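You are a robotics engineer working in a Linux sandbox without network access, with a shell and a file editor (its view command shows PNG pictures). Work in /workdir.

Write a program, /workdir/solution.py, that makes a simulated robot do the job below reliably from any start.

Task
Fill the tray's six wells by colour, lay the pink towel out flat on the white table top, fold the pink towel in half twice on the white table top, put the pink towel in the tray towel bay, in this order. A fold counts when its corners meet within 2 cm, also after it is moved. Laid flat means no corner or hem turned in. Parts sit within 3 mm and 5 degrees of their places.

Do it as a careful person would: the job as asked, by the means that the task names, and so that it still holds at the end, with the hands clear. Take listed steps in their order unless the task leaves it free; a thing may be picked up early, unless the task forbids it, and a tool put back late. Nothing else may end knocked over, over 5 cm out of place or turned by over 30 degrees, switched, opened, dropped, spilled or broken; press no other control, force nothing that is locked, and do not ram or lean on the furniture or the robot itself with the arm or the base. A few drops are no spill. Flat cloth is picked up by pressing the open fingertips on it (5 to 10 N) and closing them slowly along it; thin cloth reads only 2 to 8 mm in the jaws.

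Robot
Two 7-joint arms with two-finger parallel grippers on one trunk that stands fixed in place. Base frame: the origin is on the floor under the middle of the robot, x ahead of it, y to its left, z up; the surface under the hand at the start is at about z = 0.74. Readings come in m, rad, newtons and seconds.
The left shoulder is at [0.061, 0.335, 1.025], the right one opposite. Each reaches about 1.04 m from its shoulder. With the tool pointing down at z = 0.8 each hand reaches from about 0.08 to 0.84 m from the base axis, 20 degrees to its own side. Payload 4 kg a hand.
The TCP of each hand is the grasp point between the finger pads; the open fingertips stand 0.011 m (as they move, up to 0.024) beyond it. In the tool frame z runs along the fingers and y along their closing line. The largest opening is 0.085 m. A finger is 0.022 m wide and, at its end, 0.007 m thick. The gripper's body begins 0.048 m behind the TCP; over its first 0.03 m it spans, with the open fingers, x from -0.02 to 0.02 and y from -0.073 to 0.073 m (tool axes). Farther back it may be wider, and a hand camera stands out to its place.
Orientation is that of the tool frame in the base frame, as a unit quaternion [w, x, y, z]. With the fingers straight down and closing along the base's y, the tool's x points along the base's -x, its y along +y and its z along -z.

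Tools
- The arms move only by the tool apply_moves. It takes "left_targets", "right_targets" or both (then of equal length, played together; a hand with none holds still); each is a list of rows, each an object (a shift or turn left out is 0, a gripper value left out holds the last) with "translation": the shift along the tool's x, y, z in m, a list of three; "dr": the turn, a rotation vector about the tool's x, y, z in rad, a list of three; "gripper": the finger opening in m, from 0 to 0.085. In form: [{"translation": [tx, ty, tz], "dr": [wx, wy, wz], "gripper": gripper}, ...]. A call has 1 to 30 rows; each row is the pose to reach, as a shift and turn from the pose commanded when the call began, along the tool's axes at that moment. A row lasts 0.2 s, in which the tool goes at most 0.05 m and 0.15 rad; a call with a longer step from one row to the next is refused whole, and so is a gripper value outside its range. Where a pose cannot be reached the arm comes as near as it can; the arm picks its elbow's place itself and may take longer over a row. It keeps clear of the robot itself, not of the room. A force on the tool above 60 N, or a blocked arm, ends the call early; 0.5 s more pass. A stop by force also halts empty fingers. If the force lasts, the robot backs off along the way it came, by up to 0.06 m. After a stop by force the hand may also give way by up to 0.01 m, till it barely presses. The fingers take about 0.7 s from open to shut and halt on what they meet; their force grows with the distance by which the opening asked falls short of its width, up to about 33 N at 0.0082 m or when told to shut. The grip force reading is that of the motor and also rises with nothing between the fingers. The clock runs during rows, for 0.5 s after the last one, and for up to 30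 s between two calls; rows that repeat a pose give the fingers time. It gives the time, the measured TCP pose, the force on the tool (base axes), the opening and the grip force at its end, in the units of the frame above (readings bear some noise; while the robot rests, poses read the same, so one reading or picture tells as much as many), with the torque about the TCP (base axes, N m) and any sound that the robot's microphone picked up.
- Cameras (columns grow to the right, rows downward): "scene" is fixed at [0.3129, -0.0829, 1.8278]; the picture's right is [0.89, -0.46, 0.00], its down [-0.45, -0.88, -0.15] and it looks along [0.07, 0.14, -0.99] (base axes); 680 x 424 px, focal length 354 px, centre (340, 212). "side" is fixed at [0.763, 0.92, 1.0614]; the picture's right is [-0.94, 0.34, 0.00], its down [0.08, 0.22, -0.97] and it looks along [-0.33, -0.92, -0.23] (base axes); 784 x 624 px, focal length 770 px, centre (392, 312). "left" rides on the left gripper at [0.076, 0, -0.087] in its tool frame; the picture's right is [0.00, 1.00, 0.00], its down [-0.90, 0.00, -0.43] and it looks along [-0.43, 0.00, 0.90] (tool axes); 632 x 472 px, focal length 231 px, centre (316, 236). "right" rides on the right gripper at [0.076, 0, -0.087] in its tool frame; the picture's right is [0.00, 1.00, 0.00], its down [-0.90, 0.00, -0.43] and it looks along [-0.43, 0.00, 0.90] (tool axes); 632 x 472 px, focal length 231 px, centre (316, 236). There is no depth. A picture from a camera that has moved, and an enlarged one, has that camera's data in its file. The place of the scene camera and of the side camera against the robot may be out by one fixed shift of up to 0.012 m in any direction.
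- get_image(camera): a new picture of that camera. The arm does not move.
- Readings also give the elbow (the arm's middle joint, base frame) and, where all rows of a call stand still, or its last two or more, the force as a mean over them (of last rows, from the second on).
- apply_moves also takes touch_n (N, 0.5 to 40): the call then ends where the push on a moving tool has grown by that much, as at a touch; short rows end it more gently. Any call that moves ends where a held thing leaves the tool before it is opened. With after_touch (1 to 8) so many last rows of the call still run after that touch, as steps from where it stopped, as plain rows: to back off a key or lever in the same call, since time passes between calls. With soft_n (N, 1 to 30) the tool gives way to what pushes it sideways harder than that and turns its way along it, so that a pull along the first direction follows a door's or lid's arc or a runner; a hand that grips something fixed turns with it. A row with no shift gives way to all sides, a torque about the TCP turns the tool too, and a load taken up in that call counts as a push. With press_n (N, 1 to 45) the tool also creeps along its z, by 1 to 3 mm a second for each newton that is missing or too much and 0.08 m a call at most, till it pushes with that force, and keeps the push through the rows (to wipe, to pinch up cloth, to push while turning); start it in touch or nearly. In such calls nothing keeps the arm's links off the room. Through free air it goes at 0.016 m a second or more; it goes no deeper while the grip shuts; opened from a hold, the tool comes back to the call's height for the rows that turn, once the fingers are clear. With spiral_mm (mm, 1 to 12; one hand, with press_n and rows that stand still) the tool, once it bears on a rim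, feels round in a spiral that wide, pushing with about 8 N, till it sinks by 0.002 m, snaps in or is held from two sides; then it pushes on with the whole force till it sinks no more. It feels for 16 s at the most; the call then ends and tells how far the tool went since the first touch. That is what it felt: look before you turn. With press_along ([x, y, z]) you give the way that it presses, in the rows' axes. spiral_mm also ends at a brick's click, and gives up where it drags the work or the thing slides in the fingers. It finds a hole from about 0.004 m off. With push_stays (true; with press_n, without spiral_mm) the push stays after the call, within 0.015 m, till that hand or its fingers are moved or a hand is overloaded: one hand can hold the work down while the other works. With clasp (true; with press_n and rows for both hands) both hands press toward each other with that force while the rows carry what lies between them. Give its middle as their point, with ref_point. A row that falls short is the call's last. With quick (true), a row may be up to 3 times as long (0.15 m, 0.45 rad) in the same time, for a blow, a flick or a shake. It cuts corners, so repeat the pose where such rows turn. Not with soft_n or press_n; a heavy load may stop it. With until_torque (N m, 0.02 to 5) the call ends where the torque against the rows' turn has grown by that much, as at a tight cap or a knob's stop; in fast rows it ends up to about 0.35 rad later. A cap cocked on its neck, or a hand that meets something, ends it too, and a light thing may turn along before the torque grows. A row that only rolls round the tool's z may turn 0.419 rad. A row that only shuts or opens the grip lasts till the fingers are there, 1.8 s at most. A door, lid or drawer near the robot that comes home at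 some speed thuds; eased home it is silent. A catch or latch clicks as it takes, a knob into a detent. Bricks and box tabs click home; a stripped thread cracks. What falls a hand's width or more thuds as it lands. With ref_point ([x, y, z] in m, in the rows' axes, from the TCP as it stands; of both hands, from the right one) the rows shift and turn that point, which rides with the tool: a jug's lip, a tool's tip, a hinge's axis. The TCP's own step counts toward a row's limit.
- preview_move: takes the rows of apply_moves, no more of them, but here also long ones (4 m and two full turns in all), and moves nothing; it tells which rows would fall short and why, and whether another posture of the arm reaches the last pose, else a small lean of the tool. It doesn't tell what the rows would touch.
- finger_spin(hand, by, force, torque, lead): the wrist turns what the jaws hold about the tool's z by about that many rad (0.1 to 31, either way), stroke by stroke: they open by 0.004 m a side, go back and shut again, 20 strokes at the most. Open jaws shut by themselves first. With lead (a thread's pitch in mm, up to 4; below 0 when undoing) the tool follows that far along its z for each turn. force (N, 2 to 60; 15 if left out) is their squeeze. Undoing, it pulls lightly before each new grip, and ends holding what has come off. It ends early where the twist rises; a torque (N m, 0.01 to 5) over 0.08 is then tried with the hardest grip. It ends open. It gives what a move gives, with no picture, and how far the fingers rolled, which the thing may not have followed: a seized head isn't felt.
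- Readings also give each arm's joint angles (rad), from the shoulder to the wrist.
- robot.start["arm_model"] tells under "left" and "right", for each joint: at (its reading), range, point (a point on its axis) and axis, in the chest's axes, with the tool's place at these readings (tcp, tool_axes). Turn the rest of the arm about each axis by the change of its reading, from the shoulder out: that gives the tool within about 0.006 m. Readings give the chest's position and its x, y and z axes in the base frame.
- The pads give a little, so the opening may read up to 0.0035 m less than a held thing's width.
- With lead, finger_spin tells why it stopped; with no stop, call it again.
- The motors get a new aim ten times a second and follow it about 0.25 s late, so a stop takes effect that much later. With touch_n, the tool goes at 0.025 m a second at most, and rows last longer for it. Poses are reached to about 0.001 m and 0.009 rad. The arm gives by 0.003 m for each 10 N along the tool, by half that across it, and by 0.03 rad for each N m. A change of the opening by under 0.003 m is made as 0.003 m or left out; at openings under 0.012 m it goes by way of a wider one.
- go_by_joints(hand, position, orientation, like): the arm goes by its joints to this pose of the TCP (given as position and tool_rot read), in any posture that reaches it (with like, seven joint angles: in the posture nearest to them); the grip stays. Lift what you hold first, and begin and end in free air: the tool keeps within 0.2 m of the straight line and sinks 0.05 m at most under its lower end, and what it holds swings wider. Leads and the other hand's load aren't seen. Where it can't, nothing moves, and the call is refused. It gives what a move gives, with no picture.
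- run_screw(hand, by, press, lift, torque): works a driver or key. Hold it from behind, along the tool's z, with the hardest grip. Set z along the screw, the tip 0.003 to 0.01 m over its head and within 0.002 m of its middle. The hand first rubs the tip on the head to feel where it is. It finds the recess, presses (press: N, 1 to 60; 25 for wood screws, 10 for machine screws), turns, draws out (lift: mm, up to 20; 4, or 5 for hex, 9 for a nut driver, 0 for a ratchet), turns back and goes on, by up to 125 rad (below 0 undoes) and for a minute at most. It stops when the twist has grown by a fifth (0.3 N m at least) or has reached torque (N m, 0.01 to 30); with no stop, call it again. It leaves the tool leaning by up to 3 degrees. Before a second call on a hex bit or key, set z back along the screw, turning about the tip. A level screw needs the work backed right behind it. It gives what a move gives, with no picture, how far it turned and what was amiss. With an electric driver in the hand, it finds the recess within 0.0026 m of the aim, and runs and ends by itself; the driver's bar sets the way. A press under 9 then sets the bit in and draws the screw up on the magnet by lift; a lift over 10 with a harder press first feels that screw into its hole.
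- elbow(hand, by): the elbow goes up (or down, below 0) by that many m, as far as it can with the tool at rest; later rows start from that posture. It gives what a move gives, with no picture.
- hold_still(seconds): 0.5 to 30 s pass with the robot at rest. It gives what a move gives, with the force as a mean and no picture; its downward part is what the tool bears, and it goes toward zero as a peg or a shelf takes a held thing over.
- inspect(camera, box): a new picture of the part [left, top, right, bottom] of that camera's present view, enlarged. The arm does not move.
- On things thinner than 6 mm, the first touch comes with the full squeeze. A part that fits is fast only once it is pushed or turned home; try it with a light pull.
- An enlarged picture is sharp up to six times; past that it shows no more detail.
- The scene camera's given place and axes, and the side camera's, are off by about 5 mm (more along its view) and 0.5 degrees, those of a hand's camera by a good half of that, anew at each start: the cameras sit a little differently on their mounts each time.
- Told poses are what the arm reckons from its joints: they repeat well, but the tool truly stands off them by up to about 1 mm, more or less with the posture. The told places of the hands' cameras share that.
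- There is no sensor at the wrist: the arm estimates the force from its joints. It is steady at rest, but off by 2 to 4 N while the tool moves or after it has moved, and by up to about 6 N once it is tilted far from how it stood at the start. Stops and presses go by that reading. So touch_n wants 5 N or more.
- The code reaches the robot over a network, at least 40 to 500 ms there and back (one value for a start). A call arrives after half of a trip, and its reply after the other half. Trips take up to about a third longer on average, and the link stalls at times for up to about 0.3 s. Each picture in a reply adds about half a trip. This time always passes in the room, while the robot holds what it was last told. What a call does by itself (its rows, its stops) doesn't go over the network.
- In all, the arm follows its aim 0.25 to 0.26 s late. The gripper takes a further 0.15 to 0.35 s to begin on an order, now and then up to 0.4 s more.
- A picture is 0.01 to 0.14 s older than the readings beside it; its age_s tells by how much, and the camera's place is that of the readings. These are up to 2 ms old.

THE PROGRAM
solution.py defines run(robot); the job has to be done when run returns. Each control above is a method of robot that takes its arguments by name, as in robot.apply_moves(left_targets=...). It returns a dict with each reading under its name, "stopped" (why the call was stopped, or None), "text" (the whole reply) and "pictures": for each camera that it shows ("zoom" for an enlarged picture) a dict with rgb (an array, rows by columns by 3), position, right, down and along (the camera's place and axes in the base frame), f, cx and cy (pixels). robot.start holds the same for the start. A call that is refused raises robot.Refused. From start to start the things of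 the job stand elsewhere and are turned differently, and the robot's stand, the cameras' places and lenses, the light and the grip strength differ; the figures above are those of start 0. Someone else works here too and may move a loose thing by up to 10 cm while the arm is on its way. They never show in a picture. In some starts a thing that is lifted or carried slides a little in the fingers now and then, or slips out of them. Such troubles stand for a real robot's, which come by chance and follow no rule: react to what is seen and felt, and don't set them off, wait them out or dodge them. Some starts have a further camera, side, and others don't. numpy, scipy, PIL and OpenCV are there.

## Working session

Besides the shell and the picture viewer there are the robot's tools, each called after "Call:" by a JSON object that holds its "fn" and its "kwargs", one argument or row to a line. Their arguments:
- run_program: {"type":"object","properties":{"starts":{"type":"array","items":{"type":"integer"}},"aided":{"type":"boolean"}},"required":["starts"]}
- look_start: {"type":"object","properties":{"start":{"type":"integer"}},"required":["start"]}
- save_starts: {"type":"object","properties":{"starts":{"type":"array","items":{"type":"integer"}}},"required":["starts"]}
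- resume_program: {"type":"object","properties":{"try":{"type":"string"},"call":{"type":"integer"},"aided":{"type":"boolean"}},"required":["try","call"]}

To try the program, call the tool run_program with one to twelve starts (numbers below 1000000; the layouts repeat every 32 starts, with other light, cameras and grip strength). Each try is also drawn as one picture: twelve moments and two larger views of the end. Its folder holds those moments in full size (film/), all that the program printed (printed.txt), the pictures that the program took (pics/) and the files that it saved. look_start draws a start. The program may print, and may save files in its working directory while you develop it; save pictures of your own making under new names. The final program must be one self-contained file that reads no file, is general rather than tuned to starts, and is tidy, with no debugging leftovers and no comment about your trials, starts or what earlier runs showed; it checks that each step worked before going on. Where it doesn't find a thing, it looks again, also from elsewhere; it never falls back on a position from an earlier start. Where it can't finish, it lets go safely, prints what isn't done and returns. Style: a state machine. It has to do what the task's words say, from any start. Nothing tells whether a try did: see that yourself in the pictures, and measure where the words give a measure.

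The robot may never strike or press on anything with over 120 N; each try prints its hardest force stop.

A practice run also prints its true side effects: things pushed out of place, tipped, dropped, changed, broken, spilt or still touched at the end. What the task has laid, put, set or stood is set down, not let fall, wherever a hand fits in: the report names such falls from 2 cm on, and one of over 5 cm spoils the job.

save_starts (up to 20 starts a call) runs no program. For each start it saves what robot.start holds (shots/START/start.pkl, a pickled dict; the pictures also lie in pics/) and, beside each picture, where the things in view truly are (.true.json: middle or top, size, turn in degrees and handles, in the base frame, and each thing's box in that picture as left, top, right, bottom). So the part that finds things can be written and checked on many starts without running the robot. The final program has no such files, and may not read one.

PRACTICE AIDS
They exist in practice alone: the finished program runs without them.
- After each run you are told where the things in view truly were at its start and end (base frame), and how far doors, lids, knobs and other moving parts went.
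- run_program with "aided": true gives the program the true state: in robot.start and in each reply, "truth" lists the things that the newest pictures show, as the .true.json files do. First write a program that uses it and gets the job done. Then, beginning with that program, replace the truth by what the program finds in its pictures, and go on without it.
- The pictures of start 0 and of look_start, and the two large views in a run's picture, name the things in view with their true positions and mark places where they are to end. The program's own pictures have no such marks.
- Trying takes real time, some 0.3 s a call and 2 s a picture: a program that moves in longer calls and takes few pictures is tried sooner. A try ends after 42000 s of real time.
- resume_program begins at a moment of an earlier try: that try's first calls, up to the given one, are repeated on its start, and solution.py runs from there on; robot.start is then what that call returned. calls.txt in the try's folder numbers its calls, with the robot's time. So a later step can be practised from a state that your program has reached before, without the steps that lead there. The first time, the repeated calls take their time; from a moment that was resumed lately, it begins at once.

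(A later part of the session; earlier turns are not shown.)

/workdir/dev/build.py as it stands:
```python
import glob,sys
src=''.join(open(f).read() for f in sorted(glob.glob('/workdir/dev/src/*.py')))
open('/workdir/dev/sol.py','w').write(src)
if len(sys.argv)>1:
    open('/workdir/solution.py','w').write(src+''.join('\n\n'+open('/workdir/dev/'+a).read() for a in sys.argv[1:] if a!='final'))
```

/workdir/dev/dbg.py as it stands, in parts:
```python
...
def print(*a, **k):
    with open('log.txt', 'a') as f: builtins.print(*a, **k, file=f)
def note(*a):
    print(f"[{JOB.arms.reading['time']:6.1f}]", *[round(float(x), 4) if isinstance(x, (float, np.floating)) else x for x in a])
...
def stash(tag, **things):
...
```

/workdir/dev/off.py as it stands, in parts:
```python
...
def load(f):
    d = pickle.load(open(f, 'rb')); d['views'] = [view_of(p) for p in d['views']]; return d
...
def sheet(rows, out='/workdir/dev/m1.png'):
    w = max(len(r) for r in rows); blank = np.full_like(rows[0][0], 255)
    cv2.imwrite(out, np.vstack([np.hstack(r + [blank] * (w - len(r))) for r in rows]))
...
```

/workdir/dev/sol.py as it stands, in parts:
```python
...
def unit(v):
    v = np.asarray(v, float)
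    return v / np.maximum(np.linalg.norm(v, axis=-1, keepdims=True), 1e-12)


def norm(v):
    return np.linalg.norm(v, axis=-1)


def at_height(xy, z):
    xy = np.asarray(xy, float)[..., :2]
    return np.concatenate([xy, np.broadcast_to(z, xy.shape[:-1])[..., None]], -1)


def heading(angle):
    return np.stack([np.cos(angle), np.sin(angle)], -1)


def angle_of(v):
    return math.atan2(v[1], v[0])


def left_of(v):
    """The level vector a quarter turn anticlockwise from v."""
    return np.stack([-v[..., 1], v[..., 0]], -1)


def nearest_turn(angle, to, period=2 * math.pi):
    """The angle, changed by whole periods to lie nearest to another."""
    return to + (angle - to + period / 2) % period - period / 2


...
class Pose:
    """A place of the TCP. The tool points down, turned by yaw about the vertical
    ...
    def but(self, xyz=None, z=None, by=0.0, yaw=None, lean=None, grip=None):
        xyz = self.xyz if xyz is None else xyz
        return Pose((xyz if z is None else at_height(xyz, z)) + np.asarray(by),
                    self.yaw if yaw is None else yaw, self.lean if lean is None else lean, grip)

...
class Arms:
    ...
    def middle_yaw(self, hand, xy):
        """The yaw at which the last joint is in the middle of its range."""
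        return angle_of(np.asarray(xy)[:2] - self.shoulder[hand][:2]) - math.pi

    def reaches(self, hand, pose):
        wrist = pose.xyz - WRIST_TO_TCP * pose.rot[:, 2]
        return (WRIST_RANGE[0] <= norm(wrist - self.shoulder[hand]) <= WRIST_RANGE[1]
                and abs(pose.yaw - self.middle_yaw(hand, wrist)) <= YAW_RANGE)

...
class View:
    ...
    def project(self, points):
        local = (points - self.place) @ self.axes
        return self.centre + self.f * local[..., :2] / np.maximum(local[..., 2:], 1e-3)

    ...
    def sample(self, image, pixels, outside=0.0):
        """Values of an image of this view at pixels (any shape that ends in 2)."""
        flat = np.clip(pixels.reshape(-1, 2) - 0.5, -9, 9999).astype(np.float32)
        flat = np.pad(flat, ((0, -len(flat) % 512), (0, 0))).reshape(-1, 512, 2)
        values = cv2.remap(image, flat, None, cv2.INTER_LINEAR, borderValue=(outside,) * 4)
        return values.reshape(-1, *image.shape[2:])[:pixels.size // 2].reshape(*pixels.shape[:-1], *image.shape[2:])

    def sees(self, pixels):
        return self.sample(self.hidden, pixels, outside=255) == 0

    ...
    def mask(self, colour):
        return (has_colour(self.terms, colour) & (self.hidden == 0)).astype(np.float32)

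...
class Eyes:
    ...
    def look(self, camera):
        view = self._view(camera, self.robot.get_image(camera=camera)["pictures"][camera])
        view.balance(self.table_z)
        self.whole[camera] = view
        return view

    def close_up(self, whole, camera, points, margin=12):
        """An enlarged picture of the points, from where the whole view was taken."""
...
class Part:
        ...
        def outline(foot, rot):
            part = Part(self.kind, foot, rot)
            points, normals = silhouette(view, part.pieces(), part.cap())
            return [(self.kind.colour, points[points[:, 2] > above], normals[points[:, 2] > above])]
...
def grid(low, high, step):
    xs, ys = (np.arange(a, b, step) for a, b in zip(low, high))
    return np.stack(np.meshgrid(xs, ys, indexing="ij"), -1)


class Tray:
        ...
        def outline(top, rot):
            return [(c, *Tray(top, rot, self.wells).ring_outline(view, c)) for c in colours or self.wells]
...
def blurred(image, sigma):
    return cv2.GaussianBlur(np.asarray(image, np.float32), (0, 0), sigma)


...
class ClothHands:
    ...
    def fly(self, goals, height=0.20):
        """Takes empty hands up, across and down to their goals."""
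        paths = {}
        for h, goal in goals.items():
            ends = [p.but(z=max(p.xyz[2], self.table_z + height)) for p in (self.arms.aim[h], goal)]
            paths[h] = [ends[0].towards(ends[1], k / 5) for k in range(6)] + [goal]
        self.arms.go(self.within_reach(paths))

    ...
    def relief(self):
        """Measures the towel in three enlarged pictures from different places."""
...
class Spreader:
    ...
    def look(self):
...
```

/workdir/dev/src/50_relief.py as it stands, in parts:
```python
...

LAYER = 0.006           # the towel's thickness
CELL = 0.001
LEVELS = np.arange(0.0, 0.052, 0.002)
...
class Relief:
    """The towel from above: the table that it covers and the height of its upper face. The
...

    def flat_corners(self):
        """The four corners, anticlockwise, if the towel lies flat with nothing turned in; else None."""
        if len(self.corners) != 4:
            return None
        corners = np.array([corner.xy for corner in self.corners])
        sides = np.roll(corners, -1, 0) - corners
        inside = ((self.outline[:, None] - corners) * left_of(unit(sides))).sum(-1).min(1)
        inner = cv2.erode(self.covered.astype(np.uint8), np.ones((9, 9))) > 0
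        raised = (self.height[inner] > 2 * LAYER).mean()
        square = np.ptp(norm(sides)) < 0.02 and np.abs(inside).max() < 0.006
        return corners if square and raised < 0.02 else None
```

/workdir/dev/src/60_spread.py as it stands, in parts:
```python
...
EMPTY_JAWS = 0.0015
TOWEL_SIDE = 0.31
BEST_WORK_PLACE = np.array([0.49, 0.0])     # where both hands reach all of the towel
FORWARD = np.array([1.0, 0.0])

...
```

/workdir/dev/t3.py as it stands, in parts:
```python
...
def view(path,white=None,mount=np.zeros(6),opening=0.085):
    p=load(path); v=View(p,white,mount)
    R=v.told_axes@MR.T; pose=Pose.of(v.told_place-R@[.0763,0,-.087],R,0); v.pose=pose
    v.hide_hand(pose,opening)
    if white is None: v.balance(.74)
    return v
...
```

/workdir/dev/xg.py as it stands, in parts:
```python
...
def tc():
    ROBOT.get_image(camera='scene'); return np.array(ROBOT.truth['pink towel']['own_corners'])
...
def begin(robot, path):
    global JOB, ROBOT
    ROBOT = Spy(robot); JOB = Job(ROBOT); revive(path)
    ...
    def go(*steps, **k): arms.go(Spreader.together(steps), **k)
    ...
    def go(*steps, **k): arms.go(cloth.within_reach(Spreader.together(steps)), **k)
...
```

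```bash
cd /workdir/dev; cat src/40_wells.py; cat off.py
```

```text
# ------------------------------------------------------------------ filling the wells

PAD_DEPTH = 0.012       # from the fingertips to the middle of the hold
APPROACH_GAP = 0.014    # how much wider than a part the jaws are as they come down
RELEASE_GAP = 0.007
SQUEEZE = 0.004
TILTS = (0.0, -0.15, 0.15, -0.3, 0.3, -0.42)
TRAVEL_HEIGHT = 0.165   # of the TCP over the table; the fingers clear every part


def hold_pose(kind, foot, yaw, tilt):
    """The pose that holds a standing part, tilted about the jaws' closing line."""
    pose = Pose(foot, yaw, tilt * heading(yaw))
    return pose.but(by=UP * kind.grip_at - pose.rot[:, 2] * (tip_length(kind.grip_width) - PAD_DEPTH))


def risk(clearance):
    return 30 * np.exp(-np.minimum(clearance, 0.03) / 0.002)


class Holds:
    """The reachable poses that hold a part at a place, and what each of them risks."""

    def __init__(self, arms, hand, part, gap, others, clutter, any_spin=True):
        kind = part.kind
        middle = arms.middle_yaw(hand, part.foot)
        first, count = (0.0, 24) if any_spin else (angle_of(part.rot[:, 0]), 2)
        yaws = [nearest_turn(first + 2 * math.pi * k / count, middle) for k in range(count)]
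        options = [(tilt, hold_pose(kind, part.foot, yaw, tilt)) for yaw in yaws for tilt in TILTS]
        options = [(tilt, pose) for tilt, pose in options
                   if arms.reaches(hand, pose) and arms.reaches(hand, pose.but(by=UP * 0.06))]
        self.tilts = np.array([tilt for tilt, _ in options])
        self.poses = [pose for _, pose in options]

        def clearances(points):
            points = points[norm((points - part.foot)[:, :2]) < 0.14]
            return np.array([pose.clearance(kind.grip_width + gap, points).min(initial=1.0) for pose in self.poses])
        self.own_cost = (np.abs(self.tilts) + 0.1 * np.array([pose.yaw - middle for pose in self.poses]) ** 2
                         + 0.1 * risk(clearances(clutter)))
        self.risks = {colour: risk(clearances(points)) for colour, points in others.items()}

    def best(self, present, tilt):
        """The cost and the pose of the best hold at a tilt, among the parts that are present."""
        costs = self.own_cost + sum(self.risks[colour] for colour in present if colour in self.risks)
        costs = np.where(self.tilts == tilt, costs, 1e6)
        return (costs.min(), self.poses[costs.argmin()]) if self.poses else (1e6, None)


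class WellFiller:
    """The states that bring the parts to their wells."""

    def __init__(self, arms, eyes):
        self.arms, self.eyes = arms, eyes
        self.hand = "left"
        self.tray = None
        self.loose = {}             # the parts on the table, by colour
        self.seated = {}            # the turn of each part that is in its well
        self.clutter = np.zeros((0, 3))
        self.target = None          # the colour in work
        self.take_at = self.set_at = self.tilt = None
        self.held = None            # the part in the hand, in the tool's frame

    # -- looking

    def in_well(self, colour):
        return Part(KINDS[colour], self.tray.seat(colour), self.seated.get(colour, np.eye(3)))

    def lookouts(self):
        """Views of the table from one place after another."""
        for x, y, lean in ((0.42, 0.22, 0.0), (0.66, 0.25, 0.3), (0.50, 0.45, 0.1), (0.52, 0.0, 0.2)):
            yaw = nearest_turn(math.pi, self.arms.middle_yaw(self.hand, (x, y)))
            pose = Pose((x, y, self.eyes.table_z + 0.33), yaw, (lean, 0.0))
            self.travel(self.arms.leant_into_reach(self.hand, pose))
            yield self.eyes.look(self.hand)

    def travel(self, pose, height=TRAVEL_HEIGHT):
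        """Goes up, across and down to a pose."""
        now = self.arms.aim[self.hand]
        level = self.eyes.table_z + height
        path = [self.arms.leant_into_reach(self.hand, p.but(z=level)) if p.xyz[2] < level else p for p in (now, pose)]
        across = [self.arms.leant_into_reach(self.hand, path[0].towards(path[1], k / 6)) for k in range(1, 6)]
        far = norm(pose.xyz - now.xyz) > 0.1
        self.arms.go({self.hand: [path[0].but(), *(across if far else []), path[1], pose]})

    def places_near(self, middle, reach, step=0.004):
        feet = at_height(grid(middle[:2] - reach, middle[:2] + reach, step).reshape(-1, 2), self.eyes.table_z)
        return feet[~self.tray.covers(feet)]

    def locate_tray(self):
        """Finds the tray, and learns from its rings how the hand's camera sits."""
        views = []
        for view in self.lookouts():
            views.append(view)
            tray = find_tray(views, self.eyes.table_z)
            if tray:
                break
        else:
            raise Setback("the tray is not in sight")
        middle = tray.rings().mean(0)
        views = []
        for turn in (-1.6, 0.0, 1.6):
            pose = Pose(at_height(middle, self.eyes.table_z + TRAVEL_HEIGHT), self.arms.middle_yaw(self.hand, middle) + turn)
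            self.travel(self.arms.leant_into_reach(self.hand, pose.but(by=-0.025 * pose.rot[:, 0])))
            views.append(self.eyes.close_up(self.eyes.look(self.hand), self.hand, tray.rings(), margin=25))
        mount, tray, misfit = calibrate(views, tray)
        if misfit > 0.0003:
            raise Setback("the views of the rings do not agree")
        self.eyes.mount[self.hand], self.tray = mount, tray
        note('mount', mount * 1000, misfit, tray.top, 'cam-tcp', (views[-1].told_place - self.arms.pose(self.hand).xyz - self.arms.pose(self.hand).rot @ [.0763, 0, -.087]) * 1000)
        return "survey"

    def follow_tray(self, views):
        """Brings the tray's place up to date; says whether it was seen."""
        for view in views:
            for guess in (self.tray, find_tray([view], self.eyes.table_z, self.tray.wells)):
                if guess:
                    tray, share = guess.followed(view)
                    if share > 0.5:
                        self.tray = tray
                        return True
        return False

    def survey(self):
        """Finds the parts that are not yet in their wells."""
        views = []
        wanted = [colour for colour in KINDS if colour not in self.seated]
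        for view in self.lookouts():
            views.append(view)
            if len(views) > 1:
                self.follow_tray(views)
                for seen in views:
                    self.hide_wells(seen)
                feet = self.places_near(np.array([0.6, 0.15]), np.array([0.38, 0.45]))
                found = {colour: find_standing(views, KINDS[colour], feet) for colour in wanted}
                self.loose = {colour: part for colour, part in found.items() if part}
                if len(self.loose) == len(wanted):
                    break
        if not self.loose:
            raise Setback("no part is in sight")
        note('found', {c: terr(p) for c, p in self.loose.items()})
        self.map_clutter(views)
        return "choose"

    def map_clutter(self, views):
        """Notes where the towel and the wooden things are, to keep the fingers off them."""
        places = grid((0.2, -0.3), (0.98, 0.6), 0.006).reshape(-1, 2)
        for part in self.loose.values():
            places = places[norm(places - part.foot[:2]) > part.kind.radius + 0.006]
        table_z = self.eyes.table_z
        self.clutter = np.vstack([at_height(places[plan_map(views, colour, places, table_z + seen_at) > 0.7], table_z + top)
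                                  for colour, seen_at, top in (("wood", 0.024, 0.024), ("pink", 0.015, 0.04))])

    # -- planning

    def holds(self, colour):
        """The holds on a part where it stands and in its well."""
        loose = {c: part.surface() for c, part in self.loose.items() if c != colour}
        seats = {c: self.in_well(c).surface() for c in KINDS if c != colour}
        nothing = np.zeros((0, 3))
        part = self.loose[colour]
        return (Holds(self.arms, self.hand, part, APPROACH_GAP, loose,
                      np.vstack([self.clutter, *(seats[c] for c in self.seated)]), not part.kind.has_head),
                Holds(self.arms, self.hand, self.in_well(colour), RELEASE_GAP, seats,
                      np.vstack([nothing, *loose.values()])))

    @staticmethod
    def best_transfer(holds, loose, seated):
        """The cost of the best way to move a part, the poses that take and set it, and their tilt."""
        ways = [(holds[0].best(loose, tilt), holds[1].best(seated, tilt), tilt) for tilt in TILTS]
        take, put, tilt = min(ways, key=lambda way: way[0][0] + way[1][0])
        return take[0] + put[0], take[1], put[1], tilt

    def choose(self):
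        """Picks the part to go on with, from the order that leaves the fingers most room."""
        if len(self.seated) == len(KINDS):
            return "check wells"
        if not self.loose:
            return "survey"
        holds = {colour: self.holds(colour) for colour in self.loose}

        @functools.cache
        def best_order(left):
            if not left:
                return 0.0, None
            seated = set(KINDS) - left - (set(KINDS) - set(self.loose) - set(self.seated))
            return min((self.best_transfer(holds[c], left, seated)[0] + best_order(left - {c})[0]
                        + 0.01 * len(left) * KINDS[c].height, c) for c in left)
        self.target = best_order(frozenset(self.loose))[1]
        self.plan(holds[self.target])
        return "approach"

    def plan(self, holds):
        cost, self.take_at, self.set_at, self.tilt = self.best_transfer(holds, self.loose, self.seated)
        if cost >= 1e6:
            raise Setback(f"the {self.target} part is out of reach")

    # -- moving a part

    def sight_target(self, reach):
        """Finds the target anew, in an enlarged picture. Returns the whole view and how far it has moved."""
        before = self.loose[self.target]
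        whole = self.eyes.look(self.hand)
        self.hide_wells(whole)
        part = find_standing([whole], before.kind, self.places_near(before.foot, reach, 0.003))
        if part is None:
            raise Setback(f"the {self.target} part is no longer where it was")
        view = self.eyes.close_up(whole, self.hand, np.vstack(part.pieces()))
        sight = at_height(unit((part.foot - view.place)[:2]), 0.0)
        part, share = part.best_fitted(view, shifts(LEVEL, 0.005) + turns([UP], 0.3 * part.kind.has_head),
                                       np.outer([0, -0.007, 0.007], sight))
        if share < 0.3:
            raise Setback(f"the {self.target} part's outline is not clear")
        note('sight', self.target, part.foot, share, terr(part))
        self.loose[self.target] = part
        return whole, norm(part.foot - before.foot)

    def approach(self):
        """Goes over the target and takes a closer look at it and at its neighbours."""
        kind = KINDS[self.target]
        height = max(TRAVEL_HEIGHT, kind.height + 0.07)
        over = self.take_at.but(z=self.eyes.table_z + height, grip=kind.grip_width + APPROACH_GAP)
        self.travel(self.arms.leant_into_reach(self.hand, over))
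        whole, moved = self.sight_target(0.13)
        for colour, part in self.loose.items():
            if colour != self.target and norm(part.foot - self.loose[self.target].foot) < 0.16:
                self.loose[colour] = find_standing([whole], part.kind, self.places_near(part.foot, 0.12)) or part
        yaw = self.take_at.yaw
        self.plan(self.holds(self.target))
        return "approach" if moved > 0.03 or abs(self.take_at.yaw - yaw) > 0.8 else "grasp"

    def grasp(self):
        """Comes down round the target, closes on it and notes how it sits in the hand."""
        arms, hand, kind = self.arms, self.hand, KINDS[self.target]
        above = UP * (kind.height - kind.grip_at + PAD_DEPTH + 0.018)
        self.travel(self.take_at.but(by=above), max(TRAVEL_HEIGHT, kind.height + 0.07))
        if self.sight_target(0.03)[1] > 0.008:
            return "approach"
        part = self.loose[self.target]
        yaw = nearest_turn(angle_of(part.rot[:, 0]), self.take_at.yaw, math.pi) if kind.has_head else self.take_at.yaw
        pose = hold_pose(kind, part.foot, yaw, self.tilt)
        arms.go({hand: pose.but(by=above - UP * 0.008)})
        arms.go({hand: pose}, touch_n=7)
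        arms.grip(hand, kind.grip_width - SQUEEZE)
        if not self.has_part():
            raise Setback(f"the jaws missed the {self.target} part")
        pose = arms.pose(hand)
        self.held = Part(kind, (part.foot - pose.xyz) @ pose.rot * [1, 0, 1], pose.rot.T @ part.rot)
        del self.loose[self.target]
        return "carry"

    def has_part(self):
        width = KINDS[self.target].grip_width
        return abs(self.arms.width(self.hand) - width) < 0.003 and self.arms.reading[self.hand + "_grasp_force"] > 6

    def carried(self, pose):
        return Part(self.held.kind, pose.xyz + pose.rot @ self.held.foot, pose.rot @ self.held.rot)

    def upright_at(self, foot):
        """The pose that holds the carried part upright with its foot at a place."""
        axis = self.carried(self.set_at).rot[:, 2]
        rot = turn_about(np.cross(axis, UP)) @ self.set_at.rot
        return Pose.of(foot - rot @ self.held.foot, rot, self.set_at.yaw)

    def headroom(self, start, end):
        """The height over the table at which a carried part's foot clears what is on its way."""
        way = np.linspace(start[:2], end[:2], 20)
        parts = [*self.loose.values(), *map(self.in_well, self.seated)]
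        tops = [p.at(p.kind.height)[2] - self.eyes.table_z for p in parts if norm(way - p.foot[:2]).min() < 0.12]
        return max([0.065, *tops]) + 0.02

    def carry(self):
        """Takes the part to a place just beyond its well, from which the camera sees both apart."""
        part, well = self.carried(self.arms.pose(self.hand)), self.tray.well(self.target)
        beyond = well[:2] + (1.7 * part.kind.radius + 0.003) * heading(self.set_at.yaw)
        pose = self.upright_at(at_height(beyond, self.eyes.table_z + self.headroom(part.foot, well)))
        self.travel(self.arms.leant_into_reach(self.hand, pose), pose.xyz[2] - self.eyes.table_z)
        if self.sight_well() > 0.015:
            seats = {c: self.in_well(c).surface() for c in self.seated}
            holds = Holds(self.arms, self.hand, self.in_well(self.target), RELEASE_GAP, seats, np.zeros((0, 3)))
            self.set_at = holds.best(self.seated, self.tilt)[1] or self.set_at
            return "carry"
        return "insert"

    def sight_well(self):
        """Measures the part in the hand and the tray in one picture. Returns how far the well has moved."""
        if not self.has_part():
            raise Setback(f"the {self.target} part has slipped out")
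        pose, before = self.arms.pose(self.hand), self.tray.well(self.target)
        part = self.carried(pose)
        whole = self.eyes.look(self.hand)
        self.hide_parts(whole, part)
        if not self.follow_tray([whole]):
            raise Setback("the tray is no longer where it was")
        view = self.eyes.close_up(whole, self.hand, np.vstack([*part.pieces(), self.tray.ring(self.target, 0.012)]))
        across, closing, pivot = at_height(heading(pose.yaw), 0.0), pose.rot[:, 1], part.rot[:, 2] * part.kind.grip_at
        freedoms = (shifts([across], 0.003) + shifts([closing], 0.0015) + shifts([UP], 0.0005)
                    + turns([closing], 0.06, pivot) + turns([across], 0.04 if part.kind.has_head else 0.005, pivot))
        fitted, share = part.best_fitted(view, freedoms, np.outer([0, -0.007, 0.007], across))
        note('held', self.target, (fitted.foot - part.foot) * 1000, 'share', share, 'tilt', math.degrees(fitted.tilt), terr(fitted))
        if share > 0.25:
            part = fitted
            self.held = Part(part.kind, (part.foot - pose.xyz) @ pose.rot, pose.rot.T @ part.rot)
        self.hide_parts(view, part)
        tray, share = self.tray.fitted(view, 0.003)
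        if share > 0.4:
            self.tray = tray
        return norm(self.tray.well(self.target) - before)

    def hide_parts(self, view, *more):
        for part in (*map(self.in_well, self.seated), *more):
            view.hide(part.pieces() + part.cap(), 2)

    def hide_wells(self, view):
        view.hide([self.tray.ring(colour, 0.003) for colour in KINDS])
        self.hide_parts(view)

    def insert(self):
        """Lowers the part into its well, feeling for the floor. A touch on the rim tells anew how
        far the foot stands out of the jaws."""
        arms, hand = self.arms, self.hand
        well, seat = self.tray.well(self.target), self.tray.seat(self.target)
        over = self.upright_at(at_height(well, self.carried(arms.aim[hand]).foot[2]))
        arms.go({hand: [arms.leant_into_reach(hand, over), self.upright_at(well + UP * 0.022)]}, speed=0.15, rest=1)
        touched = arms.move({hand: self.upright_at(seat - UP * 0.008)}, touch_n=7)
        if not self.has_part():
            raise Setback(f"the {self.target} part has slipped out")
        pose = arms.pose(hand)
        rise = self.carried(pose).foot[2] - well[2]
        note('rise', rise * 1000, touched and touched[:60], terr(self.carried(pose)))
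        if rise < -0.004:
            return "release"
        self.held.foot += pose.rot.T @ UP * (-0.0005 - rise)
        return "carry"

    def release(self):
        """Lets go of the part, withdraws and looks whether it sits in its well."""
        arms, hand, colour = self.arms, self.hand, self.target
        spin = angle_of(self.carried(arms.pose(hand)).rot[:, 0])
        arms.grip(hand, KINDS[colour].grip_width + RELEASE_GAP)
        self.held = None
        self.seated[colour] = turn_about(UP * spin)
        arms.go({hand: arms.aim[hand].but(by=UP * 0.06)}, speed=0.15)
        return "choose"

    def check(self):
        """Looks at the wells from two sides: what stands out of each has to be its part."""
        middle = self.tray.rings().mean(0)
        views = []
        for turn in (-1.3, 0.0, 1.3):
            pose = Pose(at_height(middle, self.eyes.table_z + 0.22), self.arms.middle_yaw(self.hand, middle) + turn)
            self.travel(self.arms.leant_into_reach(self.hand, pose.but(by=0.04 * pose.rot[:, 0])))
            points = np.vstack([piece for colour in KINDS for piece in self.in_well(colour).pieces()])
            views.append(self.eyes.close_up(self.eyes.look(self.hand), self.hand, points))
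        stash('wells', views=views, tray=self.tray, seated=self.seated)
        return "find room"
import pickle, glob, sys
from sol import *
def view_of(p):
    v = View(p, p['white']); v.raw = p['rgb']; v.hidden = np.unpackbits(p['hidden'])[:v.height * v.width].reshape(v.height, v.width) * np.uint8(255); return v
def load(f):
    d = pickle.load(open(f, 'rb')); d['views'] = [view_of(p) for p in d['views']]; return d
def draw(d, r=None, size=420, label=''):
    r = r or Relief(d['views'], d['low'], d['high'], 0.74)
    places = grid(r.middle - 0.25, r.middle + 0.25, 0.5 / size)[:size, :size]
    v = d['views'][0]
    rgb = v.sample(v.rgb, v.project(at_height(places, 0.746)))[..., ::-1]
    rgb = np.clip(rgb * 190 / v.white[::-1], 0, 255).astype(np.uint8)
    col = cv2.applyColorMap(np.clip(r.value(r.height, places) / 0.045 * 255, 0, 255).astype(np.uint8), cv2.COLORMAP_TURBO)
    col[~r.value(r.covered, places)] = 255
    rgb, col = (np.ascontiguousarray(x[::-1, ::-1]) for x in (rgb, col))
    def px(xy): q = (r.middle + 0.25 - np.asarray(xy)[:2]) * size / 0.5; return int(q[1]), int(q[0])
    for p in r.outline[r.is_hem]: cv2.circle(rgb, px(p), 1, (255, 0, 0), -1)
    for c in r.corners: cv2.circle(rgb, px(c.xy), 7, (0, 255, 255), 2)
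    pairs = r.hem_pairs()
    if pairs: cv2.line(rgb, px(pairs[0][0].xy), px(pairs[0][1].xy), (0, 0, 0), 2)
    t = d['truth'].get('pink towel')
    if t:
        for k, c in enumerate(t['own_corners']):
            for im in (rgb, col): cv2.circle(im, px(c), 3, (0, 160, 0), -1)
        label += ' %d%%' % (100 * t['lies_open'])
    cv2.putText(rgb, label + (' FLAT' if r.flat_corners() is not None else ''), (4, 14), 0, .5, (0, 0, 0), 1)
    return rgb, col
def sheet(rows, out='/workdir/dev/m1.png'):
    w = max(len(r) for r in rows); blank = np.full_like(rows[0][0], 255)
    cv2.imwrite(out, np.vstack([np.hstack(r + [blank] * (w - len(r))) for r in rows]))
if __name__ == '__main__':
    size = int(sys.argv[1]); both = sys.argv[2] == 'b'; rows = []
    for run in sys.argv[3:]:
        ims = [draw(load(f), size=size, label=run.split('start')[-1] + '/' + f.split('/')[-1][1:3]) for f in sorted(glob.glob(run + '/k*_relief.pkl'))[:9]]
        if ims:
            rows.append([i[0] for i in ims])
            if both: rows.append([i[1] for i in ims])
    sheet(rows)
```

```bash
cd /workdir/dev; tail -1 ../runs/047_start18/calls.txt; cat >> xg.py <<'EOF'
def aimed(hand, at, towards, elevation, distance, shift=np.zeros(3)):
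    """camera looks along level direction `towards` down at `elevation` onto at; fingers beyond"""
    arms = JOB.arms
    off = math.atan2(0.43, 0.9) - 0.30
    yaw = nearest_turn(angle_of(towards), arms.middle_yaw(hand, at))
    pose = Pose(at, yaw, (math.pi / 2 - elevation - off) * towards)
    local = np.array([0.076, 0, -0.087]) + distance * np.array([-math.sin(off), 0, math.cos(off)])
    return pose.but(by=-pose.rot @ local + shift, grip=0.085)
def corner_views(tag, hand, at, diag, oblique=True):
    arms, eyes = JOB.arms, JOB.eyes
    box = at + 0.04 * np.array([[1, 1, 0], [-1, 1, 0], [1, -1, 0], [-1, -1, 0]])
    views = []
    base = aimed(hand, at, -diag, 1.35, 0.21)
    poses = [base.but(by=at_height(0.04 * heading(np.radians(k)), 0.0), grip=0.085) for k in (0, 120, 240)]
    if oblique: poses += [aimed(hand, at, heading(angle_of(-diag) + d), 0.85, 0.21) for d in (-0.5, 0.5)]
    for n, pose in enumerate(poses):
        print('   view', n, pose.xyz, round(pose.yaw, 2), pose.lean, arms.reaches(hand, pose))
        if not arms.reaches(hand, pose): continue
        if not views: JOB.cloth.fly({hand: pose}, 0.15)
        else: arms.go({hand: pose})
        views.append(eyes.close_up(eyes.look(hand), hand, box, 0))
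    stash(tag, views=views, at=at, diag=diag)
EOF
cat > e31.py <<'EOF'
def run(robot):
    import glob
    begin(robot, glob.glob('/workdir/runs/030_start18/k05*')[0])
    at = at_height(tc()[:, :2].mean(0), 0.752)
    corner_views('corner', 'right', at, unit([1., -1.]))
    JOB.cloth.towel_at = at[:2] + [-0.07, 0.07]
    JOB.cloth.relief()
EOF
python3 build.py dbg.py xg.py e31.py
```

```text
290 363.4 s inspect
```

Call:
{"fn": "resume_program", "kwargs": {
  "try": "047_start18",
  "call": 290,
  "aided": true
}}

```text
start 18: the program ran to its end; ended at 384 s after 26 calls; force stops 0; side effects: none; picture: runs/048_start18/film.png
truly, at the start (base frame, m): green mask cup middle [0.57, 0.319, 0.763], turned -73.0 degrees; orange scrub pot middle [0.599, 0.221, 0.765], turned -73.0 degrees; blue toner flask middle [0.617, 0.027, 0.783], turned -94.0 degrees; black charcoal tub middle [0.512, 0.017, 0.766], turned 38.0 degrees; red balm stick middle [0.565, 0.097, 0.771], turned 84.0 degrees; purple face roller middle [0.81, 0.39, 0.796], turned 39.0 degrees; pink towel middle [0.79, 0.198, 0.759], its own corners [[0.803, 0.211, 0.743], [0.9, 0.153, 0.748], [0.688, 0.125, 0.743], [0.773, 0.325, 0.744]], 36% lying open; white table top top [0.608, -0.256, 0.74], turned 90.0 degrees; tray towel bay top [0.39, 0.225, 0.745], turned 90.0 degrees; roller holder middle [0.648, 0.393, 0.753], turned -90.0 degrees; facial tray middle [0.39, 0.269, 0.752], turned -90.0 degrees
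truly, at the end (base frame, m): green mask cup middle [0.463, 0.373, 0.768], turned -74.0 degrees; orange scrub pot middle [0.402, 0.392, 0.77], turned -44.0 degrees; blue toner flask middle [0.36, 0.35, 0.788], turned -93.0 degrees; black charcoal tub middle [0.305, 0.366, 0.771], turned 68.0 degrees; red balm stick middle [0.341, 0.398, 0.776], turned 144.0 degrees; purple face roller middle [0.411, 0.344, 0.801], turned 0.0 degrees; pink towel middle [0.564, -0.17, 0.753], its own corners [[0.636, -0.234, 0.747], [0.638, -0.226, 0.743], [0.629, -0.246, 0.755], [0.65, -0.253, 0.743]], 28% lying open; white table top top [0.608, -0.256, 0.74], turned 90.0 degrees; tray towel bay top [0.39, 0.224, 0.745], turned 90.0 degrees; folded grey t-shirt middle [0.462, -0.79, 0.769], turned -89.0 degrees; folded grey t-shirt middle [0.479, -0.785, 0.749], turned -91.0 degrees
```

```bash
cd /workdir/runs; cat 048_start18/log.txt | cut -c1-200; ls 048_start18 048_start18/pics
```

```text
   view 0 [ 0.6526 -0.2141  0.8758] -3.93 [-0.0531  0.0531] True
   view 1 [ 0.5926 -0.1794  0.8758] -3.93 [-0.0531  0.0531] True
   view 2 [ 0.5926 -0.2487  0.8758] -3.93 [-0.0531  0.0531] True
   view 3 [ 0.646  -0.2661  0.8781] -4.43 [-0.1619  0.5518] True
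   view 4 [ 0.6646 -0.2475  0.8781] -3.43 [-0.5518  0.1619] False
   KEEP 1 corner call 14 0.28 [[0.636, -0.234, 0.747], [0.638, -0.226, 0.743], [0.629, -0.246, 0.755], [0.65, -0.253, 0.743]]
   KEEP 2 relief call 26 0.28 [[0.636, -0.234, 0.747], [0.638, -0.226, 0.743], [0.629, -0.246, 0.755], [0.65, -0.253, 0.743]]
048_start18:
calls.txt
film
film.png
k01_corner.pkl
k02_relief.pkl
log.txt
pics
printed.txt
solution.py

048_start18/pics:
334_zoom.json
334_zoom.png
335_scene.json
335_scene.png
337_right.json
337_right.png
338_zoom.json
338_zoom.png
340_right.json
340_right.png
341_zoom.json
341_zoom.png
343_right.json
343_right.png
344_zoom.json
344_zoom.png
346_right.json
346_right.png
347_zoom.json
347_zoom.png
348_scene.json
348_scene.png
350_left.json
350_left.png
352_left.json
352_left.png
353_zoom.json
353_zoom.png
355_left.json
355_left.png
356_zoom.json
356_zoom.png
358_left.json
358_left.png
359_zoom.json
359_zoom.png
360_scene.json
360_scene.png
```

```bash
cd /workdir/dev; python3 build.py sol >/dev/null 2>&1; cat build.py; cat > t11.py <<'EOF'
from off import *
d = load(sys.argv[1]); cs = np.array(d['truth']['pink towel']['own_corners'])
ims = []
for v in d['views'][:4]:
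    im = np.clip(v.raw[..., ::-1] * (200 / v.white[::-1]), 0, 255).astype(np.uint8).copy()
    for c in cs: cv2.circle(im, tuple(int(x) for x in v.project(c)), 3, (0, 160, 0), -1)
    ims.append(im)
at = d['at']; places = grid(at[:2] - 0.04, at[:2] + 0.04, 0.0004)
def weave2(view, s):
    cloth = cv2.erode(view.mask("pink"), np.ones((3, 3)))
    grey = np.log(view.rgb.sum(-1) + 6)
    detail = (blurred(grey, 1.0) - blurred(grey * cloth, s) / (blurred(cloth, s) + 1e-6)) * cloth
    usual = np.median(np.abs(detail[cloth > 0]))
    return np.tanh(detail / (3 * usual + 1e-6)).astype(np.float32)
V = d['views'][:3]; W = [weave2(v, 5) for v in V]
levels = np.arange(-0.004, 0.04, 0.0007); L = []
for z in levels:
    P = at_height(places, 0.74 + z); seen = [v.sample(w, v.project(P)) for v, w in zip(V, W)]
    power = sum(s * s for s in seen); agreed = (sum(seen) ** 2 - power) / 2
    L.append(blurred(agreed, 3.5) / (blurred(power, 3.5) + 0.03))
L = np.array(L); h = levels[L.argmax(0)]; q = L.max(0)
col = cv2.applyColorMap(np.clip(h / 0.032 * 255, 0, 255).astype(np.uint8), cv2.COLORMAP_TURBO); col[q < 0.3] = 255
col = cv2.resize(col, (472, 472), interpolation=cv2.INTER_NEAREST)
for c in cs:
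    p = (c[:2] - at[:2] + 0.04) / 0.08 * 472; cv2.circle(col, (int(p[1]), int(p[0])), 4, (0, 0, 0), -1)
col = np.pad(col[::-1, ::-1], ((0, 0), (0, 160), (0, 0)), constant_values=255)
w = np.repeat((W[0] * 127 + 128).astype(np.uint8)[..., None], 3, 2)
sheet([[ims[0], ims[1], ims[2]], [ims[3], w, col]])
EOF
python3 t11.py ../runs/048_start18/k01_corner.pkl
```

```text
import glob,sys
src=''.join(open(f).read() for f in sorted(glob.glob('/workdir/dev/src/*.py')))
open('/workdir/dev/sol.py','w').write(src)
if len(sys.argv)>1:
    open('/workdir/solution.py','w').write(src+''.join('\n\n'+open('/workdir/dev/'+a).read() for a in sys.argv[1:] if a!='final'))
```

View /workdir/dev/m1.png

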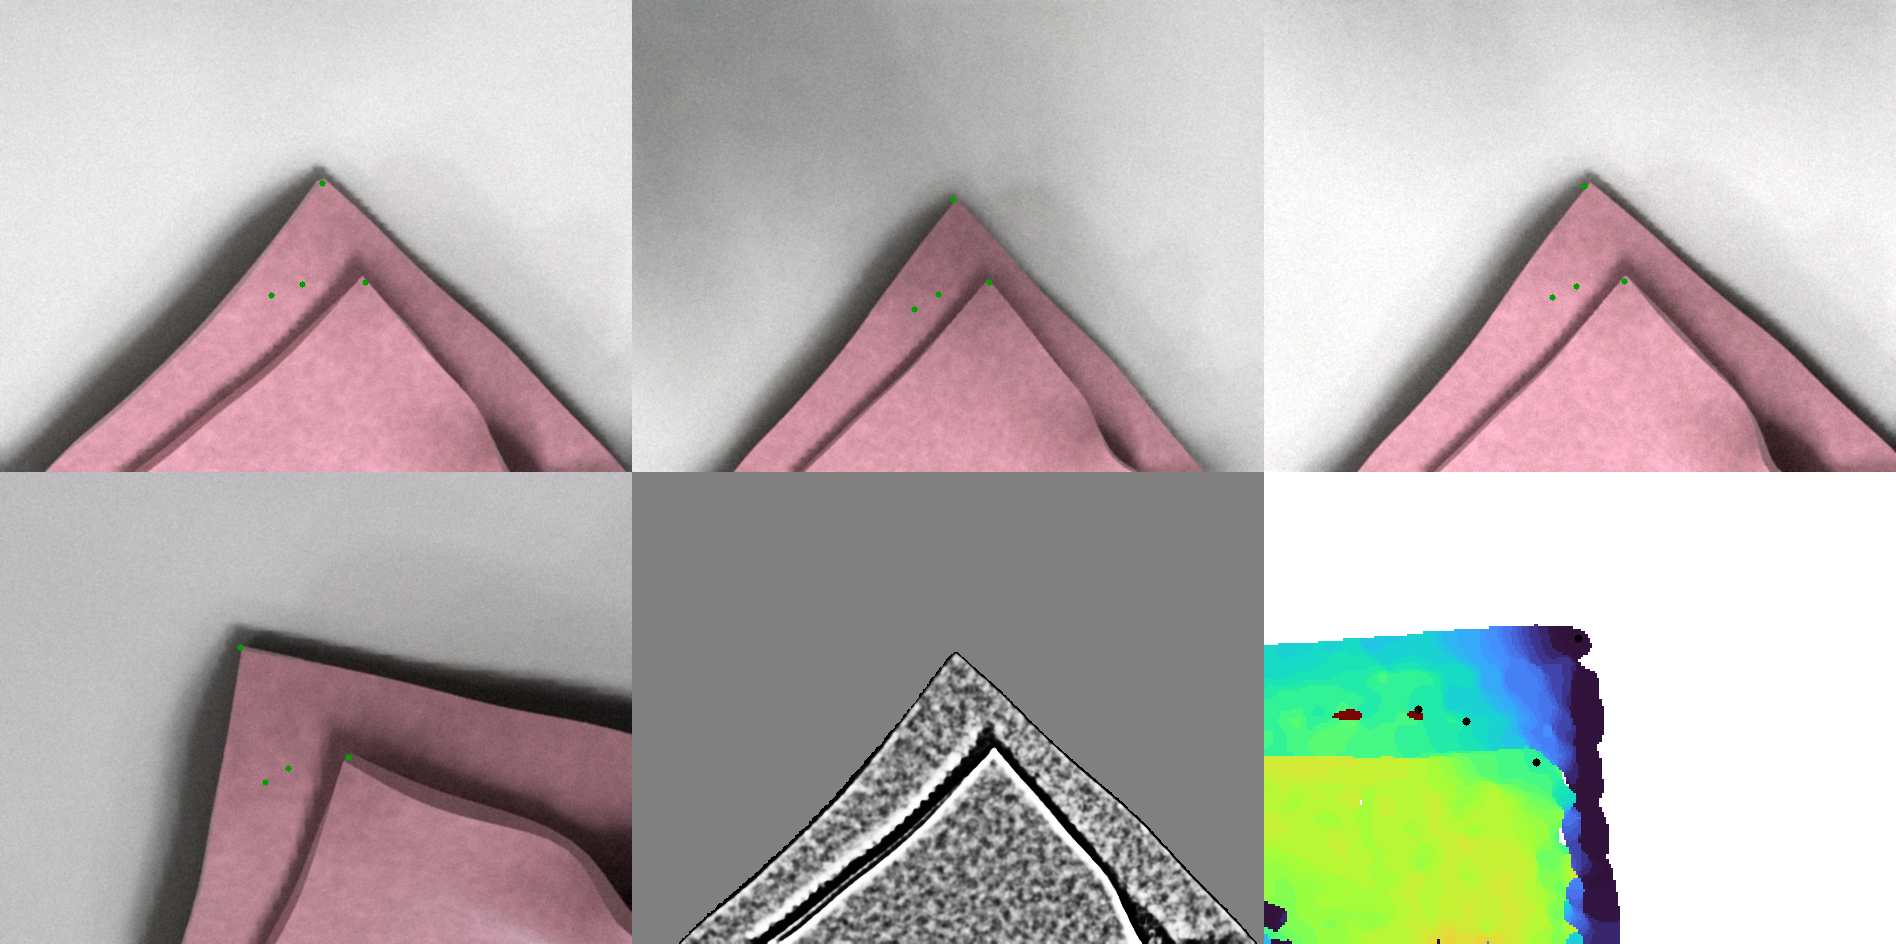

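```bash
cd /workdir
cd dev; python3 - <<'EOF'
s = open('src/50_relief.py').read()
i = s.index('    def flat_corners(self):')
s = s[:i] + '''    def oblong(self):
        """The outline's four corners, anticlockwise from the far right one, and how far the
        outline bulges out of them and sinks in between them."""
        degrees = cv2.minAreaRect((self.outline * 1000).astype(np.float32))[2]
        turn = nearest_turn(math.radians(degrees), 0.0, math.pi / 2)
        corners = self.outline[(self.outline @ heading(turn + np.radians([-45, 45, 135, 225])).T).argmax(0)]
        inside = ((self.outline[:, None] - corners) * left_of(unit(np.roll(corners, -1, 0) - corners))).sum(-1).min(1)
        return corners, -inside.min(), inside.max()

    def share_above(self, height):
        inner = cv2.erode(self.covered.astype(np.uint8), np.ones((9, 9))) > 0
        return (self.height[inner] > height).mean()

    def lies_flat(self):
        """Whether the towel is one square layer with no corner or hem turned in."""
        corners, bulge, dent = self.oblong()
        sides = norm(np.roll(corners, -1, 0) - corners)
        at = norm(self.outline - corners[:, None]).argmin(1)
        before, after = (unit(self.outline[(at + k) % len(self.outline)] - corners) for k in (-10, 10))
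        note('flat?', sides * 1000, bulge * 1000, dent * 1000, (before * after).sum(1), self.share_above(2 * LAYER), self.is_hem.mean())
        return (np.abs(sides - TOWEL_SIDE).max() < 0.02 and bulge < 0.008 and dent < 0.012
                and (before * after).sum(1).min() > -0.42 and self.share_above(2 * LAYER) < 0.03)


def layer_corners(view, guess, outward, z, reach):
    """The corners of the cloth's layers near a place, the innermost first, each with the share of its
    hems that shows. The hems face the two ways in outward. Seen from above, a hem ends in the
    shadow that it casts on what lies under it."""
    cell, length = 0.0004, 32
    offsets = grid((-reach - length * cell,) * 2, (reach,) * 2, cell)
    pixels = view.project(at_height(guess + offsets @ outward, z))
    cloth = blurred(view.sample(view.mask("pink"), pixels), 1)
    light = blurred(view.sample(np.log(view.rgb.sum(-1) + 6), pixels), 1) + cloth
    seen = cv2.erode(view.sees(pixels).astype(np.uint8), np.ones((9, 9)))
    hems = []
    for axis in (0, 1):
        drop = np.maximum(-np.gradient(light, axis=axis), 0) * (np.roll(cloth, 2, axis) > 0.5) * seen
        crest = drop >= np.maximum(np.roll(drop, 1, axis), np.roll(drop, -1, axis))
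        edge = cv2.dilate((np.clip(drop / 0.02 - 0.6, 0, 1) * crest).astype(np.float32), np.ones((3, 3)))
        shares = []
        for end in range(-12, 13, 2):
            line = cv2.line(np.zeros((25, length + 1), np.float32), (length - 1, 12), (0, 12 + end), 1.0)
            line, anchor = (line, (length, 12)) if axis == 0 else (line.T, (12, length))
            shares.append(cv2.filter2D(edge, -1, line / line.sum(), anchor=anchor, borderType=cv2.BORDER_CONSTANT))
        hems.append(np.max(shares, 0))
    score, corners = np.minimum(*hems), []
    ranking = blurred(score, 1.2)
    while score.max() > 0.4 and len(corners) < 6:
        best = np.unravel_index((ranking * (score > 0.4)).argmax(), score.shape)
        near = norm(offsets - offsets[best]) < 0.004
        corners.append((offsets[best], float(score[near].max())))
        score = np.where(near, 0, score)
    return [(guess + offset @ outward, share) for offset, share in sorted(corners, key=lambda c: c[0].sum())]
'''
s = s.replace("LAYER = 0.006           # the towel's thickness\n", "TOWEL_SIDE = 0.31\nLAYER = 0.006           # the towel's thickness\n")
open('src/50_relief.py', 'w').write(s)
s = open('src/60_spread.py').read()
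s = s.replace("TOWEL_SIDE = 0.31\n", "")
open('src/60_spread.py', 'w').write(s)
s = open('off.py').read()
s = s.replace("r.flat_corners() is not None", "r.lies_flat()").replace("from sol import *", "import sol\nfrom sol import *\nsol.note = lambda *a: None")
open('off.py', 'w').write(s)
EOF
python3 build.py; cat > t12.py <<'EOF'
from off import *
np.set_printoptions(precision=2, suppress=True, linewidth=200)
rows = []
for f in sorted(glob.glob('../runs/03[0-3]_start*/k*_relief.pkl')):
    d = pickle.load(open(f, 'rb')); t = d['truth'].get('pink towel')
    if not t or t['lies_open'] < 0.93: continue
    d = load(f); r = Relief(d['views'], d['low'], d['high'], 0.74)
    out = []; sol.note = lambda *a: out.extend(a[1:])
    ok = r.lies_flat(); c = r.oblong()[0]; tc = np.array(t['own_corners'])
    err = norm(c[:, None] - tc[:, :2]).min(1)
    rows.append((t['lies_open'], f[8:-11], ok, out[0].round().astype(int), round(out[1]), round(out[2]), round(out[3].min(), 2), round(out[4], 3), round(out[5], 2), 'err', round(err.max() * 1000), 'z', round(tc[:, 2].max() * 1000 - 740)))
for r in sorted(rows, key=lambda r: r[0])[::1]: print(*r)
EOF
python3 t12.py > t12.out; awk '$1<0.98 || $3=="False"' t12.out; grep -c True t12.out; awk '$3=="True"' t12.out | awk 'NR%6==1'
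cat > t13.py <<'EOF'
from off import *
np.set_printoptions(precision=1, suppress=True, linewidth=200)
d = load('../runs/048_start18/k01_corner.pkl'); cs = np.array(d['truth']['pink towel']['own_corners'])
print((cs[:, :2] - d['at'][:2]) * 1000)
import time
for v in d['views']:
    t = time.time(); print([((xy - d['at'][:2]) * 1000, round(s, 2)) for xy, s in layer_corners(v, d['at'][:2], np.array([[1., 0], [0, -1]]), 0.755, 0.03)], round(time.time() - t, 2))
EOF
python3 t13.py
```

```text
0.93 033_start1/k19 False [250 312 276 312] 45 3 -0.77 0.082 0.69 err 48 z 11
0.93 033_start5/k07 False [293 317 255 314] 42 25 -0.69 0.062 0.79 err 50 z 6
0.93 033_start6/k16 False [245 287 311 312] 41 5 -0.7 0.077 0.69 err 60 z 11
0.94 033_start5/k08 False [306 314 248 306] 42 7 -0.82 0.038 0.79 err 48 z 6
0.95 033_start6/k09 False [312 314 255 320] 37 10 -0.57 0.071 0.78 err 53 z 12
0.96 033_start11/k11 False [310 315 281 313] 20 2 -0.27 0.037 0.77 err 27 z 9
0.96 033_start3/k23 False [247 311 298 317] 56 2 -0.71 0.023 0.84 err 65 z 3
0.97 033_start3/k13 False [313 278 310 310] 23 28 -0.25 0.032 0.93 err 3 z 9
0.97 033_start6/k17 False [306 291 318 306] 15 4 -0.23 0.043 0.83 err 9 z 5
0.97 033_start8/k19 True [301 308 316 304] 7 1 -0.2 0.003 0.91 err 4 z 6
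0.99 033_start2/k09 False [316 306 303 306] 8 0 -0.28 0.007 0.94 err 6 z 8
1.0 033_start5/k10 False [307 308 313 302] 9 1 -0.29 0.001 0.96 err 3 z 5
52
0.97 033_start8/k19 True [301 308 316 304] 7 1 -0.2 0.003 0.91 err 4 z 6
0.98 033_start1/k22 True [308 305 308 314] 8 2 -0.3 0.0 1.0 err 3 z 6
0.99 033_start2/k10 True [310 310 313 304] 8 0 -0.29 0.001 0.94 err 7 z 8
0.99 033_start8/k05 True [308 312 314 310] 5 3 -0.2 0.0 0.98 err 3 z 3
1.0 031_start18/k05 True [311 312 316 311] 6 2 -0.19 0.0 1.0 err 2 z 9
1.0 033_start0/k16 True [310 310 313 308] 5 3 -0.25 0.0 1.0 err 3 z 11
1.0 033_start11/k12 True [309 313 316 310] 6 2 -0.16 0.0 0.99 err 3 z 10
1.0 033_start5/k13 True [315 310 306 312] 6 2 -0.29 0.0 1.0 err 3 z 3
1.0 033_start7/k18 True [305 314 314 313] 6 2 -0.2 0.0 0.94 err 4 z 5
[[ -2.2   5.7]
 [ -0.2  13.7]
 [ -9.2  -6.3]
 [ 11.8 -13.3]]
[(array([-7.6, -6.8]), 1.0), (array([-17.2, -18.4]), 0.4), (array([ -6.4, -15.2]), 0.44), (array([ 13.2, -18. ]), 0.41), (array([ 16.4, -15.2]), 1.0)] 0.06
[(array([-28. , -17.6]), 0.4), (array([-8.4, -6.8]), 1.0), (array([ -8. , -13.2]), 0.61), (array([ 11.2, -13.2]), 1.0)] 0.06
[(array([-10.4,  -4. ]), 0.42), (array([-25.2, -21.6]), 0.42), (array([-12.4,  -9.2]), 0.4), (array([-8.4, -7.6]), 1.0), (array([  8. , -20.4]), 0.41), (array([ 11.6, -18.4]), 1.0)] 0.06
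[(array([-9.6, -3.2]), 0.66), (array([-8.4, -7.2]), 1.0), (array([ 10. , -24.4]), 0.42), (array([ 13.6, -22.4]), 1.0)] 0.06
```

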